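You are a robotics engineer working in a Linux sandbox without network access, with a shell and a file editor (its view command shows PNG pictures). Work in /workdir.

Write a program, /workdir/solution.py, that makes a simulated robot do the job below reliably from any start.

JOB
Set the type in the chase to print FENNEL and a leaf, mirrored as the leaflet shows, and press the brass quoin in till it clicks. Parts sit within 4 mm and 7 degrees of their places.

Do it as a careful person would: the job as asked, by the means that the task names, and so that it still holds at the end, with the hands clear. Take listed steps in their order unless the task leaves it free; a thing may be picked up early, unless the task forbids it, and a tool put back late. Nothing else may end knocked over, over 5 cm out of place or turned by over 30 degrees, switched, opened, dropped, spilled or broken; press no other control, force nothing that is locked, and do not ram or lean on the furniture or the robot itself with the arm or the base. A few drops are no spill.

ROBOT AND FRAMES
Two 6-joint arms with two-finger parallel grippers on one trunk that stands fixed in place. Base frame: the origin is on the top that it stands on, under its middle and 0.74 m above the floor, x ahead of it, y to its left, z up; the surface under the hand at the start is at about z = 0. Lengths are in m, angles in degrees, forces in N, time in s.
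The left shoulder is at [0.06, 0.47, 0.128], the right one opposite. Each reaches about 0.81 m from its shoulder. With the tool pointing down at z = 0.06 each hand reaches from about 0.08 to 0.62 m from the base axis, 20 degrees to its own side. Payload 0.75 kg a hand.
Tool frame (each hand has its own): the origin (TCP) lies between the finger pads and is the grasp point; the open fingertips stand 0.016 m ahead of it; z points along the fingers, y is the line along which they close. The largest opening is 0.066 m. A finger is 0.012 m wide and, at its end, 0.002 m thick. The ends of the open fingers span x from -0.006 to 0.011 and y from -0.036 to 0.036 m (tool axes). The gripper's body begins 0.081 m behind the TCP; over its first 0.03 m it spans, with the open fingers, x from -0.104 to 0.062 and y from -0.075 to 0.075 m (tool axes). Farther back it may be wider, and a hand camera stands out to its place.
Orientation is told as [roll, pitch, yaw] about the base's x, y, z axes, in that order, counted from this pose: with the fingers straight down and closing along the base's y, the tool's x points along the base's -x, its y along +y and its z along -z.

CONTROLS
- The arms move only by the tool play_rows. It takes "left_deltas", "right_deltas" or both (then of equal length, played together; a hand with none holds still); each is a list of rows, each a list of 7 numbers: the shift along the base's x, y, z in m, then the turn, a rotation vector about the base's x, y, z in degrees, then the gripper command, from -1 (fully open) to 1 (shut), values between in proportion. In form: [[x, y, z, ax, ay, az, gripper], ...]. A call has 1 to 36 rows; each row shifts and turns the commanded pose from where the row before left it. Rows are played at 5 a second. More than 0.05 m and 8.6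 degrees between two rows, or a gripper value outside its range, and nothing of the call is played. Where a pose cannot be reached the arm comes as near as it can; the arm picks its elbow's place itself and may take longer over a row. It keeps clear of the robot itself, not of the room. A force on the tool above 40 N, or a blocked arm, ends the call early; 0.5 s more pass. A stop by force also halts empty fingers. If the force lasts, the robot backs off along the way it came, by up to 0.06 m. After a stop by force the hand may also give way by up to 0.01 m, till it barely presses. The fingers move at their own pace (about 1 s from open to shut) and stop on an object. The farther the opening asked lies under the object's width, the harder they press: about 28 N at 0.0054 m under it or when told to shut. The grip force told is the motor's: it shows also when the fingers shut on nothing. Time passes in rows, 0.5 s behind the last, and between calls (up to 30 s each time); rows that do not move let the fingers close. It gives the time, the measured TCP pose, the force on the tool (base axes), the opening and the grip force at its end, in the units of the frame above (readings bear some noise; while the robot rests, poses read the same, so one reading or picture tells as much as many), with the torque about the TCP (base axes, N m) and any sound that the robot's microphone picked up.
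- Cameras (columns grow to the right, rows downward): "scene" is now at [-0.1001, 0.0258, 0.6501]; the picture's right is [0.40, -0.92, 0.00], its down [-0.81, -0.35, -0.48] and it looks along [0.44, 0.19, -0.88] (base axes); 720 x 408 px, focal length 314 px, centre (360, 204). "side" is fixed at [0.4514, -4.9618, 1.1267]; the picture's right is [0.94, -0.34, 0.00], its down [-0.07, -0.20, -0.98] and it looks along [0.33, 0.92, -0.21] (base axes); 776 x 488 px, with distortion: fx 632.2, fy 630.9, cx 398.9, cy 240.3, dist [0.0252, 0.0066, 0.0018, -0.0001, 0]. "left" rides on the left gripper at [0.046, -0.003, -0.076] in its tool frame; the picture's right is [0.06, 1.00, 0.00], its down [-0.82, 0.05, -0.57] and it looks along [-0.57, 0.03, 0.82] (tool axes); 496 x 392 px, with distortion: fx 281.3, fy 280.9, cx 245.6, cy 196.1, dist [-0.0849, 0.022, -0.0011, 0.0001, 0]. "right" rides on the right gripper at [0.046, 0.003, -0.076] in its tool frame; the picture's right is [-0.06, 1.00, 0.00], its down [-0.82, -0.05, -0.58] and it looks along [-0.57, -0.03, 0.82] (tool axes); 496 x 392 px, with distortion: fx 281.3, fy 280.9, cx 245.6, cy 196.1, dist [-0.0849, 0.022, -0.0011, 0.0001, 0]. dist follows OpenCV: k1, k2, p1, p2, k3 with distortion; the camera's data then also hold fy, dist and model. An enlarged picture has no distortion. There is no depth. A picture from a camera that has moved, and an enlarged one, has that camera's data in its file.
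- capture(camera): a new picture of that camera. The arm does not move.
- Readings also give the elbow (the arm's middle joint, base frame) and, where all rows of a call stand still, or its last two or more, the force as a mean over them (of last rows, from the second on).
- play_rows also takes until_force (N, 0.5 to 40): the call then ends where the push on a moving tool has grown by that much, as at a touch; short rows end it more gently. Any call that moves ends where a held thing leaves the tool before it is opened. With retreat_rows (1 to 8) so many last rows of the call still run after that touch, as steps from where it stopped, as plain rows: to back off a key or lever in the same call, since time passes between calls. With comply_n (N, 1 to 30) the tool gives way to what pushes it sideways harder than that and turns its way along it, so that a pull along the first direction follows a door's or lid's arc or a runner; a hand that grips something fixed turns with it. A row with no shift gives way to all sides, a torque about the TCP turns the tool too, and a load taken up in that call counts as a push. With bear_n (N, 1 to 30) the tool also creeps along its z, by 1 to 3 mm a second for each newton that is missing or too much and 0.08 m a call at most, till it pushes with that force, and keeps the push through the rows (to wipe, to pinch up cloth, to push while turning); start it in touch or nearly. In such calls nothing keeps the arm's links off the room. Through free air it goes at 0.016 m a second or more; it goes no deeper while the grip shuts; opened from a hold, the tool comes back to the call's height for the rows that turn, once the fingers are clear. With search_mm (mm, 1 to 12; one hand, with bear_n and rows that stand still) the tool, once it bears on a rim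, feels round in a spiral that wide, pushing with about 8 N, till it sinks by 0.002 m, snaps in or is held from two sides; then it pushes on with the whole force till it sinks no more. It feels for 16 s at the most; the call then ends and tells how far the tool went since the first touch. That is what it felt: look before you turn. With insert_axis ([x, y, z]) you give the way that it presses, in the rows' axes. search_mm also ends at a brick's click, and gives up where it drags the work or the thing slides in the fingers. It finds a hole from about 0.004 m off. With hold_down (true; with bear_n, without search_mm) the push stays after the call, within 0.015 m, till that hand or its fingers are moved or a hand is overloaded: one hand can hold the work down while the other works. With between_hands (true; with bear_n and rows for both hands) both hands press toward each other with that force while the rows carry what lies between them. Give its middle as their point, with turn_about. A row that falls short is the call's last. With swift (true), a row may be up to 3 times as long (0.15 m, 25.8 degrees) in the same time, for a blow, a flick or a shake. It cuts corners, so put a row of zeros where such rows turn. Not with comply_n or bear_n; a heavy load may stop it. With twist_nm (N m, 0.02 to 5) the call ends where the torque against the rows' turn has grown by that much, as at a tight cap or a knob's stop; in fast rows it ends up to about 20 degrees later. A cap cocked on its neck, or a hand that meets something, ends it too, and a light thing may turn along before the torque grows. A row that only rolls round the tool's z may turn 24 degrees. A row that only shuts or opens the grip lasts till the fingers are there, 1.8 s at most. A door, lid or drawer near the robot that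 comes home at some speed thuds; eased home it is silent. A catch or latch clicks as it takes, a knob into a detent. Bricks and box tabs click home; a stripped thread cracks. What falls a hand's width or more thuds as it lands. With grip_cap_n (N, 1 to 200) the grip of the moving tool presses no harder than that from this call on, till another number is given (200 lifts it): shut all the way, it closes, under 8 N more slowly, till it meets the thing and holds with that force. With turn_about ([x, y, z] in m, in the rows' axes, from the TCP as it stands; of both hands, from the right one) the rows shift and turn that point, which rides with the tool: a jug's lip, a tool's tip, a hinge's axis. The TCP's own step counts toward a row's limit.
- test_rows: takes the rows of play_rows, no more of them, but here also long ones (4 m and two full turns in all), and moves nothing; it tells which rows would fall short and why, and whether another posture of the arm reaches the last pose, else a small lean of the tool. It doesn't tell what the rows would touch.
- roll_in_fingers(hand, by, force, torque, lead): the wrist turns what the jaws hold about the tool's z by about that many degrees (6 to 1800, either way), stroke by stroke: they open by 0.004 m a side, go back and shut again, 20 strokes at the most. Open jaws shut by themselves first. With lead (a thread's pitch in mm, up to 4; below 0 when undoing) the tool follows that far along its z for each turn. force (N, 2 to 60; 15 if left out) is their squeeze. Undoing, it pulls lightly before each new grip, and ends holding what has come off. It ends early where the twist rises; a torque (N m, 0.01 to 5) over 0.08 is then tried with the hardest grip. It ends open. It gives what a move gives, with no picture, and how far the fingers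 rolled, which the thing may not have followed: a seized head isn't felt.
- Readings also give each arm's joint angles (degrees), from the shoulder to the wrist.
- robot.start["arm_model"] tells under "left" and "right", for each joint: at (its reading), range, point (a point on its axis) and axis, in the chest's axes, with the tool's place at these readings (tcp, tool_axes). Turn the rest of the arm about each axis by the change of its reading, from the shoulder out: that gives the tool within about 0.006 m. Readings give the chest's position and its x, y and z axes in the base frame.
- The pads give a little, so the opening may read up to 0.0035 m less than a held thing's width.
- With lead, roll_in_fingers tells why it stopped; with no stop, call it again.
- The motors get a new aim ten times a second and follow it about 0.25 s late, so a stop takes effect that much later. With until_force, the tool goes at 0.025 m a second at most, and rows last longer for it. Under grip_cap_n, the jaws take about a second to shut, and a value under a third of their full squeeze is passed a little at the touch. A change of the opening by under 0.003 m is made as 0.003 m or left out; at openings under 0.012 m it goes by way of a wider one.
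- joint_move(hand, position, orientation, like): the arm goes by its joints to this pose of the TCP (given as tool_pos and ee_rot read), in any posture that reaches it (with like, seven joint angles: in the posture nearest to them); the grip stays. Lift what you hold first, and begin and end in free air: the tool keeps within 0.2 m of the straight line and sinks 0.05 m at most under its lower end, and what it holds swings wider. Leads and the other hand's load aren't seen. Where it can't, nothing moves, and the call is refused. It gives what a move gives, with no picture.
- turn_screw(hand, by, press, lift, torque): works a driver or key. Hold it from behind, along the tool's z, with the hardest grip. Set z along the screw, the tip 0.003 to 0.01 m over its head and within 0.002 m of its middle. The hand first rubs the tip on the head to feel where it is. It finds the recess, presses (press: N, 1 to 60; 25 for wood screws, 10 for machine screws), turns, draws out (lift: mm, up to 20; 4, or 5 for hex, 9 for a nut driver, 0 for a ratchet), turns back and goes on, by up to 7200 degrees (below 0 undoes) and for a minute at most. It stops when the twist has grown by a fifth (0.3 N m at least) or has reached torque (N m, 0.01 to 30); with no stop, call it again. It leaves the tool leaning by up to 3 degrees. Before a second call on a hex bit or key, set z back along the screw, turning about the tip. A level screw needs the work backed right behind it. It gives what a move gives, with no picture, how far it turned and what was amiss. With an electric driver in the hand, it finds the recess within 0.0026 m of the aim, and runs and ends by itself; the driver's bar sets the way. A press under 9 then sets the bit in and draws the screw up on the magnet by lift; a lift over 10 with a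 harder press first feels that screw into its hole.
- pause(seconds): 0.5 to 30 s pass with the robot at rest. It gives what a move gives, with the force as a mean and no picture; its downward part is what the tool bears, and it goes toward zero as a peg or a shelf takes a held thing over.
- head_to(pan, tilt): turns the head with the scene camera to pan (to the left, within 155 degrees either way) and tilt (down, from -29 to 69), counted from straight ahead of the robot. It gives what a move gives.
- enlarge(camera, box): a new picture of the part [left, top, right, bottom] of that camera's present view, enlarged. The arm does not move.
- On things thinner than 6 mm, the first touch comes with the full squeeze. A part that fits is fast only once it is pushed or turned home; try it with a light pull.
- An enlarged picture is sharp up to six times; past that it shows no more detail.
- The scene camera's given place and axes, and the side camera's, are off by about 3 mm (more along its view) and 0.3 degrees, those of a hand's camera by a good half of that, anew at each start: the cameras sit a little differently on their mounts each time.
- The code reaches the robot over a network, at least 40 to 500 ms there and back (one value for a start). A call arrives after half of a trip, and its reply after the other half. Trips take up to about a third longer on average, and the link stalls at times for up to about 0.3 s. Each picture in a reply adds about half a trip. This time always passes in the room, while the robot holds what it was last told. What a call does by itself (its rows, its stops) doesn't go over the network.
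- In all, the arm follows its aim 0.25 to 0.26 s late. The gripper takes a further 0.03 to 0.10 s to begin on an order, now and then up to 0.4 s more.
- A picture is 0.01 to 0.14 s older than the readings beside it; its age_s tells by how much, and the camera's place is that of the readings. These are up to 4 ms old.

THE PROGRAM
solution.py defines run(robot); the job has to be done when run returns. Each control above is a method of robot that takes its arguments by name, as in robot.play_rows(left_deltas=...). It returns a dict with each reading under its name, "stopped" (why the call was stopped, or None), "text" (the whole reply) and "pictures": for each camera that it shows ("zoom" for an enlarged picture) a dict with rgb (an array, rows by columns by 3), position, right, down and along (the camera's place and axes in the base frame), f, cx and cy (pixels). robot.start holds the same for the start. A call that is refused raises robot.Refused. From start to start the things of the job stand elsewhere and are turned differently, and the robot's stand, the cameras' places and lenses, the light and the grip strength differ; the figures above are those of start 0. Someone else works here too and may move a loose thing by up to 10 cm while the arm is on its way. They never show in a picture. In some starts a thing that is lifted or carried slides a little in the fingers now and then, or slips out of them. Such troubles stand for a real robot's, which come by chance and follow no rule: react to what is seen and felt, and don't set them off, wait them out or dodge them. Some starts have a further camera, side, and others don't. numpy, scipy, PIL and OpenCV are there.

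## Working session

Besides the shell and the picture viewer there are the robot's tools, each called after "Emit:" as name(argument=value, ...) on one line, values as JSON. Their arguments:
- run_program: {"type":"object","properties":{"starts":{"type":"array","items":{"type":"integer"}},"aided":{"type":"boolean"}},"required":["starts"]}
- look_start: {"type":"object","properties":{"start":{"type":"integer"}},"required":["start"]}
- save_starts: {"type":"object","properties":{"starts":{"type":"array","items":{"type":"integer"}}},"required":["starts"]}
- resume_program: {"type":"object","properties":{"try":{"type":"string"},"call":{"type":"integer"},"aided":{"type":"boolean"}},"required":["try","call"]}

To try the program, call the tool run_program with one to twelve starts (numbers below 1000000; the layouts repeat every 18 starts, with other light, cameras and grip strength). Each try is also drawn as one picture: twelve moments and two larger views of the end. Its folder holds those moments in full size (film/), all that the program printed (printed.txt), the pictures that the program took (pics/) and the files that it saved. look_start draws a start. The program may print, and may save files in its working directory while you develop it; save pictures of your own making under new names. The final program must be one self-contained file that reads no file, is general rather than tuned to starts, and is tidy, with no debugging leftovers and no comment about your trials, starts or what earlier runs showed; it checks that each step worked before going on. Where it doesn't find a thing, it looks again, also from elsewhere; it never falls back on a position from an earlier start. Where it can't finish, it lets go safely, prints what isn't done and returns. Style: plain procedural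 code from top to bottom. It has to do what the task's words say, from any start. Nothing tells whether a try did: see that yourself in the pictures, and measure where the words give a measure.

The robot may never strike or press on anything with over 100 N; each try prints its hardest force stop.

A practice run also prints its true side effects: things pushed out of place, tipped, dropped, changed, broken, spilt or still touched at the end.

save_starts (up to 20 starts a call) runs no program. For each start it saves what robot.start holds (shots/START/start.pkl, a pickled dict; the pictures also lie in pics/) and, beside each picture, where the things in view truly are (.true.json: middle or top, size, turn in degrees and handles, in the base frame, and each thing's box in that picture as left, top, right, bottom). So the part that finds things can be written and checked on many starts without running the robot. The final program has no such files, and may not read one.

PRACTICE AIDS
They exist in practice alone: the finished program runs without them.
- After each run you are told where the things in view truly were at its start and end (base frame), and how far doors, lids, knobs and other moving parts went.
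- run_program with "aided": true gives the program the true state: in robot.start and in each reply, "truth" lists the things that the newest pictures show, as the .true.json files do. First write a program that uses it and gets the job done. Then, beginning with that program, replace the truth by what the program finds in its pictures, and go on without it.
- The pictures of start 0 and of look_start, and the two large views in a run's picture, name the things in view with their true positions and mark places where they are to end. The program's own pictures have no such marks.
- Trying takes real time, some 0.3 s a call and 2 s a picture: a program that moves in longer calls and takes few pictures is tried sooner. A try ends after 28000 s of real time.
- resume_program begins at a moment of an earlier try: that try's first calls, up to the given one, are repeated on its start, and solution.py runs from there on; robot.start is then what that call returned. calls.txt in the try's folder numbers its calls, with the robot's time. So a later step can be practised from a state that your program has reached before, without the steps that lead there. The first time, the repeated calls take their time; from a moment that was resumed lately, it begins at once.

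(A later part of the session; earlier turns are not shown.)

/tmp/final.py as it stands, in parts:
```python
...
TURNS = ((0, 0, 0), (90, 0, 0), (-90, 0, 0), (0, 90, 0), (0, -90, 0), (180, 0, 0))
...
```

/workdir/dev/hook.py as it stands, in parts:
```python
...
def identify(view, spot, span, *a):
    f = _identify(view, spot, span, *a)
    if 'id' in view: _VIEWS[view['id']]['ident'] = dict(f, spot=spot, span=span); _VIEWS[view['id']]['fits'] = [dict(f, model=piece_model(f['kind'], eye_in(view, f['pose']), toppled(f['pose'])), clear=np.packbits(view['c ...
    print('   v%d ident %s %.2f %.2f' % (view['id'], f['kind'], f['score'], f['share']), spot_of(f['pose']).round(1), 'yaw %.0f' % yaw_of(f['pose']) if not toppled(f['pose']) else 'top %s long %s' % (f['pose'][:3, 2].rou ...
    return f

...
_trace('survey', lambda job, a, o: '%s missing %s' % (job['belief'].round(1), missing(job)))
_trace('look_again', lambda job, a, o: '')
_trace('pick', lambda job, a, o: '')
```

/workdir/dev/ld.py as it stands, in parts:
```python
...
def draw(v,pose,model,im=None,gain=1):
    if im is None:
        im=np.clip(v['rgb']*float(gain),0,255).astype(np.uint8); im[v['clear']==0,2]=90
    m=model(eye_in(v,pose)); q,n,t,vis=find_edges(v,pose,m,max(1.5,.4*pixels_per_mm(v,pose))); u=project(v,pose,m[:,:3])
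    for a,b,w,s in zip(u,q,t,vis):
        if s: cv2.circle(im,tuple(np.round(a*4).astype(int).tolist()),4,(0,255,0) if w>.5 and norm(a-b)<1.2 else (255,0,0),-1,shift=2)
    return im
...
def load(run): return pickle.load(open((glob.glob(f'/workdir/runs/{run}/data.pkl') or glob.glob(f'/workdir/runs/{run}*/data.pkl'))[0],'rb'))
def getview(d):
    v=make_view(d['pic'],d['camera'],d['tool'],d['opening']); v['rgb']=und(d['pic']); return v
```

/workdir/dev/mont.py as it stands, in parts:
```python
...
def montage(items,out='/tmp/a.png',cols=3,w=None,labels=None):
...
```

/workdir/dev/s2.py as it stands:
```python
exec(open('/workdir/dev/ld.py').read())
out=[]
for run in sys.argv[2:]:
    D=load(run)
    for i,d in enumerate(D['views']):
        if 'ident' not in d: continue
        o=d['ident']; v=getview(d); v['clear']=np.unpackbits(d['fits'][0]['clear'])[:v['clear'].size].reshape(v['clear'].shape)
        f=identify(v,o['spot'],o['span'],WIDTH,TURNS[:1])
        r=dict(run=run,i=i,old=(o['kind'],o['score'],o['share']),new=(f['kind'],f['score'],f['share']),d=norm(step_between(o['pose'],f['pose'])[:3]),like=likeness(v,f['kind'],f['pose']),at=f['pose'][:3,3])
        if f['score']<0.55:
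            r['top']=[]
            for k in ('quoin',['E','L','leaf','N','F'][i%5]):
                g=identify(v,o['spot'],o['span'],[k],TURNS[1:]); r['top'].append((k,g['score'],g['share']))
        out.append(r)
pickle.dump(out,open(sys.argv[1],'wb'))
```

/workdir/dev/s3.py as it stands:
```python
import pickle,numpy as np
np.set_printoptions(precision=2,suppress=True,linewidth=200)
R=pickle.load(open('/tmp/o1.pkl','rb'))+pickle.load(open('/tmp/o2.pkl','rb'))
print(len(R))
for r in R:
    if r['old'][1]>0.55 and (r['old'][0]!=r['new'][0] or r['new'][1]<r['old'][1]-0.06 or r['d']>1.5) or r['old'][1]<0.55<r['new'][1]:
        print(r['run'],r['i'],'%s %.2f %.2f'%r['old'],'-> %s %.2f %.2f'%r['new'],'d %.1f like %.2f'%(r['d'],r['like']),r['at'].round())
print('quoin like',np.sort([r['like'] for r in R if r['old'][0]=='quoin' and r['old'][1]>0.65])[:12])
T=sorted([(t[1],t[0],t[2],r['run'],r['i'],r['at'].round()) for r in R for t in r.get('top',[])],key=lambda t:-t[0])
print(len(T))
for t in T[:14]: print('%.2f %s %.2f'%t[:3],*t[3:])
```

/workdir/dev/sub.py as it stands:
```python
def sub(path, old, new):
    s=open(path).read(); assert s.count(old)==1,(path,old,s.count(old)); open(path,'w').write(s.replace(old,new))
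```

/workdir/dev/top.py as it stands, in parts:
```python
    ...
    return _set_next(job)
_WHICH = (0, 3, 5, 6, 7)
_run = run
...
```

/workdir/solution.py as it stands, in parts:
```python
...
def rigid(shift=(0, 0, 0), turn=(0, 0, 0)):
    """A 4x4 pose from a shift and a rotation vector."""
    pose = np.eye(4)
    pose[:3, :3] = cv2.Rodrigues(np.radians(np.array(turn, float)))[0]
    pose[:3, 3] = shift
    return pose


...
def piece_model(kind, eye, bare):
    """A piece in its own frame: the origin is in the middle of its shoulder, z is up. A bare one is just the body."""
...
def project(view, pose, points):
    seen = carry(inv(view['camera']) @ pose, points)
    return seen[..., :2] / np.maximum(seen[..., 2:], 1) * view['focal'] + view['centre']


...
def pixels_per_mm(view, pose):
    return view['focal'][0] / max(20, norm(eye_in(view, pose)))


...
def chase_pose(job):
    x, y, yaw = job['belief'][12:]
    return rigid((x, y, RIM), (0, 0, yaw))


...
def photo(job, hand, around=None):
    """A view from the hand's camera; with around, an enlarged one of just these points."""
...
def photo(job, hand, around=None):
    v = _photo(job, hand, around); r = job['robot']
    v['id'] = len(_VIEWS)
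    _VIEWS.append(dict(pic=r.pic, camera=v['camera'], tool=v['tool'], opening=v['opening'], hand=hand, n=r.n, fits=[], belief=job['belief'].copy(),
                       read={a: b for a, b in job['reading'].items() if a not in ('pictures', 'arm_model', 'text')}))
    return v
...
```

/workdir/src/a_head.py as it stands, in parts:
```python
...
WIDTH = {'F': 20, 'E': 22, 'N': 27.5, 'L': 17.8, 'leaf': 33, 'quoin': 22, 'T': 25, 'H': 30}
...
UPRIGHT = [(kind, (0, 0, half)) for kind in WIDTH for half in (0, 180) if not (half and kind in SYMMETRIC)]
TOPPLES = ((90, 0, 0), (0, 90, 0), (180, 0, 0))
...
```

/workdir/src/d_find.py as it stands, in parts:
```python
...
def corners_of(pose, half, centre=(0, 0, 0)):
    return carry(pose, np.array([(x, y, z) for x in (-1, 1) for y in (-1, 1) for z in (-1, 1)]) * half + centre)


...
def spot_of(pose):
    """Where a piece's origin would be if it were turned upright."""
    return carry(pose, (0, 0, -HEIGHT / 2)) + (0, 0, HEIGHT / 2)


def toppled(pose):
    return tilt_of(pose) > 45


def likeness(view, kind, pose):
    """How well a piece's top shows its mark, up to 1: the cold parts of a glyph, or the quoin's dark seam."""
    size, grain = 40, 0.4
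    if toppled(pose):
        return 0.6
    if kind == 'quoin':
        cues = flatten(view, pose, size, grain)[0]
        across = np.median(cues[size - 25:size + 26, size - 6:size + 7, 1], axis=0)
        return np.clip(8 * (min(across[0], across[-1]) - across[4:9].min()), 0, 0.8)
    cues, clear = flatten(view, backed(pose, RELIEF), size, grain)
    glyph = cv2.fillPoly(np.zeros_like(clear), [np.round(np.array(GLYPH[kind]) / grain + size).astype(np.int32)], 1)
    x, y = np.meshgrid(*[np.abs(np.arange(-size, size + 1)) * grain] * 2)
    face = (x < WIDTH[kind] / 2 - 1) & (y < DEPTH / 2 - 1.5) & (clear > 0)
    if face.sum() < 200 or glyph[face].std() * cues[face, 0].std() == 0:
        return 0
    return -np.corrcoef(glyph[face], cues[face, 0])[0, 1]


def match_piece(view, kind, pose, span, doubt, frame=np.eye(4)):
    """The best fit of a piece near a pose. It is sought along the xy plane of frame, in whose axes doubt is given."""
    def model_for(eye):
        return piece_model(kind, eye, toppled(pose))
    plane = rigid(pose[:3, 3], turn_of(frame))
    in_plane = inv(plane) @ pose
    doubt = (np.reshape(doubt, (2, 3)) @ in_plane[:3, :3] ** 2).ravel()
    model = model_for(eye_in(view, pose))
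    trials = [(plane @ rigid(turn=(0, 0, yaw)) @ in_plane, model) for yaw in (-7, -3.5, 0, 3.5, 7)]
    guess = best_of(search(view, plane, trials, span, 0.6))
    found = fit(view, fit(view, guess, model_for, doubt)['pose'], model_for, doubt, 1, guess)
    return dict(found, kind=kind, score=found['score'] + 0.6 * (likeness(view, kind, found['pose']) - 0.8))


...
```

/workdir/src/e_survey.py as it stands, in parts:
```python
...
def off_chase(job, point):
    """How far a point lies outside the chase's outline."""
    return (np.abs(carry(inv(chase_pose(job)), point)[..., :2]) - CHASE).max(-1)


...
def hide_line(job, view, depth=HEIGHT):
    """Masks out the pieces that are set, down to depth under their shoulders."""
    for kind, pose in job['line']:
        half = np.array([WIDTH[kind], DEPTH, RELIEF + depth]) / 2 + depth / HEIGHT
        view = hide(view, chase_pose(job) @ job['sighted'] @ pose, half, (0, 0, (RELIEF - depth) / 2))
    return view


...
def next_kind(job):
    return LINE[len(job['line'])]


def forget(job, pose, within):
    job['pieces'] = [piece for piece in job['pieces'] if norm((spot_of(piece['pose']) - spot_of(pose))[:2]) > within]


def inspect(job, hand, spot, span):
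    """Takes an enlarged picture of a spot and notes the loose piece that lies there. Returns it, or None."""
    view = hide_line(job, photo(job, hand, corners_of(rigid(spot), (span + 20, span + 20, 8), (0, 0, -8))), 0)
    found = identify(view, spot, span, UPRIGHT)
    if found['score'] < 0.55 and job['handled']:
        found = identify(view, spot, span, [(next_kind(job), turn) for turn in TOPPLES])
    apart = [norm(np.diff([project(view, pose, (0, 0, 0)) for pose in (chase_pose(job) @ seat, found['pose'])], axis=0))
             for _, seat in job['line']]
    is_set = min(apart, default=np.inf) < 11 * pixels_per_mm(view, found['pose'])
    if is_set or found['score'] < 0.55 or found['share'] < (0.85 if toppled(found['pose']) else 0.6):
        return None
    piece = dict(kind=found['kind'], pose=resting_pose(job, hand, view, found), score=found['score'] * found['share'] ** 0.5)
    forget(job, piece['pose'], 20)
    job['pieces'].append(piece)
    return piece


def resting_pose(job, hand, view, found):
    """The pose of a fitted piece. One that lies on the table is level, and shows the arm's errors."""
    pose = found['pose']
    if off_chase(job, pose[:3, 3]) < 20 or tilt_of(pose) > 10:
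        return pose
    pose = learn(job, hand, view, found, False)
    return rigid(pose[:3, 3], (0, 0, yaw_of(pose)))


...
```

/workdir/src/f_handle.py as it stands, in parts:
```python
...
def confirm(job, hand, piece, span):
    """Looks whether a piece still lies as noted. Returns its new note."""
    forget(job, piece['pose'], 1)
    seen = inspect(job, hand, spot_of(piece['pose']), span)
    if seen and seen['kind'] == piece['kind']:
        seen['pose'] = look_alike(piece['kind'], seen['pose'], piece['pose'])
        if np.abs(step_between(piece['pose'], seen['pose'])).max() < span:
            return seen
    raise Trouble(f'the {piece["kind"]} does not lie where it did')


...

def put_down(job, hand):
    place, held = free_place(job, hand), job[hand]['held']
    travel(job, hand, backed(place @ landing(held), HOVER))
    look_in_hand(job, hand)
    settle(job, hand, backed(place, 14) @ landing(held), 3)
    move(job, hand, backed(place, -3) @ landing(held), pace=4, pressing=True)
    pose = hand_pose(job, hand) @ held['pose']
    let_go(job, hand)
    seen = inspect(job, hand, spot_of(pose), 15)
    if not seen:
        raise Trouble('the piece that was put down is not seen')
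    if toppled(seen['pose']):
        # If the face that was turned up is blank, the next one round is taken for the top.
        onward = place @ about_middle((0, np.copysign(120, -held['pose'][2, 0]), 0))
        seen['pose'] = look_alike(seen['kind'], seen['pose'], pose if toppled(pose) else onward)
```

```bash
cd /workdir; for s in 2 9; do echo "== $s"; grep 'KNOCKED\|^Trouble\|dev trouble\|put_down\|look_again\|!!' runs/022_start$s/printed.txt | sed 's/Trouble: the //; s/does not lie where it did/moved/; s/  *\[[0-9]*\] //; s/put_down/PD/; s/look_again/LA/' | cut -c1-58 | awk '{ if ($1=="KNOCKED") printf "\n%s | ", $0; else if ($1=="PD") printf "PD-%s | ", $2; else printf "%s | ", $0 }'; echo; done; echo == 3; awk '/KNOCKED/{f=1} f' runs/022_start3/printed.txt | grep -v '^\.\.\.\|^Trouble' | awk '!/ident/ || $4>0.45' | sed 's/array//g' | cut -c1-125 | head -52
```

```text
== 2

KNOCKED F [112. 121.  13. -49.  62. -89.] top [ 0.9 -0.2   | LA F  | PD-left | F moved. | LA F  | PD-left | PD-left | PD-left | 
KNOCKED N [104. 292.  13. -58.  47. -68.] top [0.9 0.2 0.3 | LA N  | PD-left | PD-right | 
KNOCKED L [ 105.   71.   14.  -75.  -37. -109.] top [0.6 0 | LA L  | PD-left | 
KNOCKED leaf [217. 443.  13.  -5.  70.   6.] top [0.9 0.1  | LA leaf  | PD-left | 
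KNOCKED quoin [ 119. -174.   13.  -58.   47.  -67.] top [0 | LA quoin  | quoin moved. | quoin moved. | PD-right | PD-left | PD-left |    !! 716 None snap | 
== 9

KNOCKED F [107. 293.  13.  58. -47. -67.] top [-0.9 -0.2   | LA F  | PD-left | PD-left | F moved. | PD-left | PD-right | 
KNOCKED N [214. 487.  13.  17.  70. -24.] top [ 0.8 -0.4   | LA N  | dev trouble the N is out of reach | LA N  | N moved. | LA N  | PD-left | PD-left | 
KNOCKED L [ 299. -138.   13.  -70.   -4.    6.] top [-0.1  | LA L  | PD-right | PD-left | PD-right | 
KNOCKED leaf [271. 367.  13. -48. -65.  92.] top [-0.9 -0. | LA leaf  | PD-left | PD-left | PD-left | 
KNOCKED quoin [ 132. -156.   14.   58.  -47.  -68.] top [- | LA quoin  | 
KNOCKED quoin [ 126. -155.    1.  145.  -72.  -11.] top [- | LA quoin  | PD-right |    !! 692 None snap | 
== 3
KNOCKED F [278. 278.  13. -70.  -4.   6.] top [-0.1  0.9  0.3]
   v40 ident F 0.54 1.00 [284.6 277.6  23.6] top [ 0.1 -1.  -0. ] long [-0. -0.  1.] off 18
   v43 ident F 0.65 1.00 [284.2 280.1  24. ] top [1.  0.1 0. ] long [-0. -0.  1.] off 18
  [83] look_again F 
  [84] plan_grip F left grip yaw 90 tilt 55, hand yaw -175 tilt 34 at (([284., 280.,  24.]), ([1. , 0.1, 0. ]))
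   v46 ident F 0.61 1.00 [284.6 277.   25. ] top [ 0.1 -1.  -0. ] long [ 0. -0.  1.] off 13
   v47 ident F 0.73 1.00 [284.  276.4  23.8] top [ 1.   0.1 -0. ] long [ 0. -0.  1.] off 9
  [93] pick ['F'] TROUBLE the fingers did not close on the F
   v51 ident F 0.67 1.00 [283.6 278.8  26.5] top [ 0.1 -1.   0. ] long [0. 0. 1.] off 16
  [99] look_again F 
  [100] plan_grip F left grip yaw 90 tilt 55, hand yaw 95 tilt 35 at (([284., 279.,  26.]), ([ 0.1, -1. ,  0. ]))
   v53 ident F 0.56 1.00 [284.1 275.3  24.4] top [ 0.1 -1.  -0. ] long [-0. -0.  1.] off 14
   v54 ident F 0.64 1.00 [284.  275.4  24.4] top [ 0.1 -1.   0. ] long [-0.  0.  1.] off 10
  [111] look_in_hand left v55 0.74 [-12.    0.7 -12.1  42.2 -45.2 -84.1]
  [111] pick F 
  [114] look_in_hand left v56 0.44 [-12.    0.7 -12.1  42.2 -45.2 -84.1]
   v57 ident F 0.65 1.00 [241.6 269.9  24.6] top [0.7 0.7 0. ] long [-0.7  0.7  0. ] off 14
  [120] put_down left [ 249.  277.   15. -100.  -41. -101.]
  [121] plan_grip F left grip yaw 0 tilt 55, hand yaw -135 tilt 34 at (([242., 270.,  25.]), ([0.7, 0.7, 0. ]))
   v58 ident F 0.69 1.00 [239.4 271.3  20.6] top [ 0.  0. -1.] long [ 0.7 -0.7 -0. ] off 3
   v59 ident F 0.71 1.00 [239.6 270.8  21.1] top [ 0.7  0.7 -0. ] long [-0.7  0.7  0. ] off 10
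  [130] look_in_hand left v60 0.97 [-10.8   0.3  -9.6   0.5 -55.3  -0.7]
  [130] pick F 
  [133] look_in_hand left v61 0.58 [-10.8   0.3  -9.6   0.5 -55.3  -0.7]
   v62 ident F 0.57 1.00 [262.8 300.8  20.9] top [-0. -0. -1.] long [ 0.7 -0.7  0. ] off 6
  [139] put_down left [ 270.  308.   11. -102.  -43. -100.]
  [140] plan_grip F left grip yaw 0 tilt 55, hand yaw -135 tilt 36 at (([263., 301.,  21.]), ([ 0.7,  0.7, -0. ]))
   v63 ident F 0.50 1.00 [264.2 306.7  20.6] top [ 0.  0. -1.] long [ 0.7 -0.7 -0. ] off 6
  [142] pick ['F'] TROUBLE the F does not lie where it did
   v65 ident F 0.58 1.00 [262.2 307.7  20.4] top [ 0.7  0.7 -0. ] long [-0.7  0.7 -0. ] off 11
  [146] look_again F 
  [147] plan_grip F left grip yaw -180 tilt 55, hand yaw -134 tilt 37 at (([262., 308.,  20.]), ([ 0.7,  0.7, -0. ]))
   v67 ident F 0.53 1.00 [263.5 307.4  20.2] top [-0.  0. -1.] long [ 0.7 -0.7 -0. ] off 1
  [149] pick ['F'] TROUBLE the F does not lie where it did
   v69 ident F 0.57 1.00 [261.8 307.6  20.2] top [ 0.7  0.7 -0. ] long [-0.7  0.7  0. ] off 11
  [153] look_again F 
  [154] plan_grip F left grip yaw 0 tilt 90, hand yaw 46 tilt 2 at (([262., 308.,  20.]), ([ 0.7,  0.7, -0. ]))
   v71 ident F 0.72 1.00 [262.  303.   20.7] top [-0. -0. -1.] long [ 0.7 -0.7  0. ] off 5
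   v72 ident F 0.67 1.00 [261.7 302.9  19.8] top [ 0.7  0.7 -0. ] long [-0.7  0.7 -0. ] off 10
  [166] look_in_hand left v73 0.90 [  6.    0.2 -17.5   0.5  90.5   0.2]
  [166] pick F 
  [169] look_in_hand left v74 0.89 [  6.    0.3 -17.5   0.5  90.2   0.1]
   v75 ident F 0.68 1.00 [228.7 332.3  17. ] top [0.7 0.7 0. ] long [-0.7  0.7  0. ] off 5
  [177] put_down left [ 222.  325.    7.  100.   43. -100.]
  [178] plan_grip F left grip yaw -180 tilt 55, hand yaw 46 tilt 35 at (([229., 332.,  17.]), ([-0.7, -0.7, -0. ]))
   v76 ident F 0.48 1.00 [230.8 327.4  19.9] top [0.7 0.7 0. ] long [-0.7  0.7 -0. ] off 9
  [181] pick ['F'] TROUBLE the F does not lie where it did
   v78 ident F 0.65 1.00 [231.  335.2  18.7] top [0.7 0.7 0. ] long [-0.7  0.7  0. ] off 15
  [186] look_again F 
  [187] plan_grip F left grip yaw -180 tilt 55, hand yaw -133 tilt 35 at (([231., 335.,  19.]), ([0.7, 0.7, 0. ]))
   v81 ident F 0.72 1.00 [228.7 332.3  17.6] top [-0.  0. -1.] long [ 0.7 -0.7 -0. ] off 4
   v82 ident F 0.69 1.00 [228.6 331.1  17.6] top [ 0.7  0.7 -0. ] long [-0.7  0.7  0. ] off 9
```

```bash
cd /workdir && python3 - <<'E'
exec(open('dev/sub.py').read())
sub('dev/s2.py', "        f=identify(v,o['spot'],o['span'],WIDTH,TURNS[:1])", "        if o['score']>0.6 and o['share']>0.9: continue\n        f=identify(v,o['spot'],o['span'],UPRIGHT)")
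sub('dev/s2.py', "[k],TURNS[1:])", "[(k,t) for t in TOPPLES])")
sub('dev/s3.py', "for t in r.get('top',[])]", "for t in r.get('top',[]) if t[2]>0.85]")
sub('dev/s3.py', "    if r['old'][1]>0.55 and", "    if 0 and r['old'][1]>0.55 and")
E
(OMP_NUM_THREADS=1 OPENBLAS_NUM_THREADS=1 python3 dev/s2.py /tmp/o1.pkl 020_start101 020_start102 020_start103 020_start104 020_start105 019_start34 019_start36 018_start19 018_start21 018_start23 & OMP_NUM_THREADS=1 OPENBLAS_NUM_THREADS=1 python3 dev/s2.py /tmp/o2.pkl 020_start106 020_start107 020_start108 020_start109 020_start110 020_start112 019_start50 018_start27 018_start30 018_start31; wait); python3 dev/s3.py | tail -16; grep -h 'ident.*top' runs/022_start*/printed.txt | awk '$5>0.85 {print int($4*20)/20}' | sort -n | uniq -c | tr '\n' ';'
```

```text
quoin like [0.   0.   0.   0.   0.   0.   0.05 0.54 0.63 0.71 0.8  0.8 ]
499
0.59 quoin 1.00 020_start110 7 [93. 64. 17.]
0.55 quoin 1.00 020_start110 55 [156. 169.  28.]
0.55 E 1.00 020_start110 55 [156. 169.  28.]
0.54 quoin 0.87 020_start106 28 [ 150. -196.   20.]
0.54 quoin 1.00 018_start21 14 [520. 110.  19.]
0.54 quoin 1.00 019_start50 12 [110. 185.  23.]
0.53 quoin 1.00 018_start31 31 [ 143. -284.   18.]
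0.53 quoin 1.00 018_start27 23 [500. 311.  20.]
0.53 leaf 1.00 020_start105 67 [191. 153.  39.]
0.53 quoin 1.00 018_start27 17 [473. 150.  20.]
0.52 N 0.88 018_start27 28 [505. 297.  19.]
0.52 F 1.00 018_start21 14 [520. 110.  19.]
0.52 quoin 1.00 020_start101 104 [276. 183.  32.]
0.52 F 1.00 019_start34 14 [532.  90.  16.]
      1 0;      3 0.05;      6 0.1;      8 0.15;     17 0.2;     14 0.25;     15 0.3;     15 0.35;     16 0.4;      8 0.45;      8 0.5;     12 0.55;     16 0.6;     25 0.65;     25 0.7;     13 0.75;      5 0.8;      3 0.85;
```

```bash
cd /workdir && python3 - <<'E'
exec(open('dev/sub.py').read())
sub('src/d_find.py', '''    if toppled(pose):
        return 0.6
''', '')
sub('src/d_find.py', '''    return dict(found, kind=kind, score=found['score'] + 0.6 * (likeness(view, kind, found['pose']) - 0.8))
''', '''    bonus = 0 if toppled(pose) else 0.6 * (likeness(view, kind, found['pose']) - 0.8)
    return dict(found, kind=kind, score=found['score'] + bonus)
''')
s = open('src/e_survey.py').read()
a, b = s.index('def inspect('), s.index('def resting_pose(')
s = s[:a] + '''def inspect(job, hand, spot, span, known_toppled=False):
    """Takes an enlarged picture of a spot and notes the loose piece that lies there. Returns it, or None."""
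    view = hide_line(job, photo(job, hand, corners_of(rigid(spot), (span + 20, span + 20, 8), (0, 0, -8))), 0)
    found, least_score, least_share = identify(view, spot, span, UPRIGHT), 0.55, 0.6
    may_have_fallen = job['handled'] and norm(spot[:2] - job['lost'][:2, 3]) < 150 and off_chase(job, spot) > 8
    if found['score'] < least_score and may_have_fallen:
        found = identify(view, spot, span, [(next_kind(job), turn) for turn in TOPPLES])
        least_score, least_share = 0.5 if known_toppled else 0.67, 0.85
    apart = [norm(np.diff([project(view, pose, (0, 0, 0)) for pose in (chase_pose(job) @ seat, found['pose'])], axis=0))
             for _, seat in job['line']]
    is_set = min(apart, default=np.inf) < 11 * pixels_per_mm(view, found['pose'])
    if is_set or found['score'] < least_score or found['share'] < least_share:
        return None
    pose, score = resting_pose(job, hand, view, found), found['score'] * found['share'] ** 0.5
    forget(job, pose, 20)
    job['pieces'].append(dict(kind=found['kind'], pose=pose, score=score))
    return job['pieces'][-1]


''' + s[b:]
open('src/e_survey.py', 'w').write(s)
sub('src/f_handle.py', "seen = inspect(job, hand, spot_of(piece['pose']), span)", "seen = inspect(job, hand, spot_of(piece['pose']), span, toppled(piece['pose']))")
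sub('src/f_handle.py', "seen = inspect(job, hand, spot_of(pose), 15)", "seen = inspect(job, hand, spot_of(pose), 15, toppled(held['pose']))")
sub('dev/top.py', "_WHICH = (0, 3, 5, 6, 7)", "_WHICH = (0, 4, 7)")
E
sh dev/mk.sh dev/top.py && python3 dev/names.py solution.py; awk '/KNOCKED quoin/{f=1} f' runs/022_start2/printed.txt | grep -v '^\.\.\.\|^Trouble' | awk '!/ident/ || $4>0.45' | sed 's/array//g' | cut -c1-125 | head -24; python3 - <<'E'
exec(open('/workdir/dev/ld.py').read())
ims=[];lab=[]
for run in ('022_start2','022_start9'):
    D=load(run)
    idx=[i for i,d in enumerate(D['views']) if 'ident' in d and d['ident']['kind']=='quoin' and d['ident']['score']>0.5 and i>100]
    for i in idx[:8] if run[-1]=='2' else idx[:8]:
        d=D['views'][i]; o=d['ident']; v=getview(d); g=max(1,110/v['rgb'].mean())
        im=draw(v,o['pose'],lambda e:piece_model(o['kind'],e,toppled(o['pose'])),gain=g); c=project(v,o['pose'],(0,0,-10)).astype(int); r=int(30*pixels_per_mm(v,o['pose']))
        im=cv2.resize(cv2.getRectSubPix(im,(2*r,2*r),(float(c[0]),float(c[1]))),(220,220))
        ims.append(im); lab.append('%s:%d %.2f %s'%(run[-1:],i,o['score'],'T' if toppled(o['pose']) else 'U'))
montage(ims,cols=6,labels=lab)
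E
```

```text
undefined []
unused ['t0', '__getattr__', '_done', None, '_truth', '__init__']
KNOCKED quoin [ 119. -174.   13.  -58.   47.  -67.] top [0.9 0.2 0.3]
   v240 ident quoin 0.79 1.00 [ 110.8 -176.    15.8] top [1.  0.1 0. ] long [-0.  0.  1.] off 10
  [620] look_again quoin 
  [621] plan_grip quoin right grip yaw 90 tilt 55, hand yaw -174 tilt 35 at (([ 111., -176.,   16.]), ([1. , 0.1, 0. ]))
   v243 ident quoin 0.56 1.00 [ 118.4 -175.5   17.3] yaw 94 off 7
  [623] pick ['quoin'] TROUBLE the quoin does not lie where it did
  [624] plan_grip quoin right grip yaw 0 tilt 0, hand yaw 94 tilt 0 at (([ 117., -176.,   18.]), ([0., 0., 1.]))
   v244 ident quoin 0.70 1.00 [ 112.4 -177.5   23.1] top [ 1.   0.1 -0. ] long [-0.  0.  1.] off 5
  [626] pick ['quoin'] TROUBLE the quoin does not lie where it did
  [627] plan_grip quoin right grip yaw -90 tilt 55, hand yaw 6 tilt 35 at (([ 112., -178.,   23.]), ([-1. , -0.1,  0. ]))
   v245 ident quoin 0.82 1.00 [ 116.1 -180.    22.9] top [1.  0.1 0. ] long [-0.  0.  1.] off 14
   v246 ident quoin 0.77 1.00 [ 115.2 -178.9   23.9] top [1.  0.1 0. ] long [-0. -0.  1.] off 9
  [637] look_in_hand right v247 0.97 [-12.1   0.1  -9.4 -43.2 -42.9  82.4]
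  [637] pick quoin 
  [640] look_in_hand right v248 0.57 [-12.1   0.1  -9.4 -43.2 -42.9  82.4]
   v249 ident quoin 0.75 1.00 [128.8 -69.3  18.3] top [ 0. -0. -1.] long [ 0.7 -0.7  0. ] off 1
  [646] put_down right [136. -62.   8. -36.  84.  33.]
  [648] plan_grip quoin left grip yaw -180 tilt 55, hand yaw -136 tilt 35 at (([129., -69.,  18.]), ([0.7, 0.7, 0. ]))
   v250 ident quoin 0.82 1.00 [127.9 -72.1  17.7] top [ 0.  0. -1.] long [ 0.7 -0.7  0. ] off 3
   v251 ident quoin 0.87 1.00 [127.7 -71.4  17.7] top [ 0.  0. -1.] long [ 0.7 -0.7  0. ] off 1
  [657] look_in_hand left v252 0.77 [ -12.8    0.3   -8.9   71.2    0.  -164.9]
  [657] pick quoin 
  [660] look_in_hand left v253 0.56 [ -12.8    0.3   -8.9   71.2    0.  -164.9]
   v254 ident quoin 0.72 1.00 [318.6 109.   17.3] top [ 1. -0. -0.] long [0. 1. 0.] off 3
```

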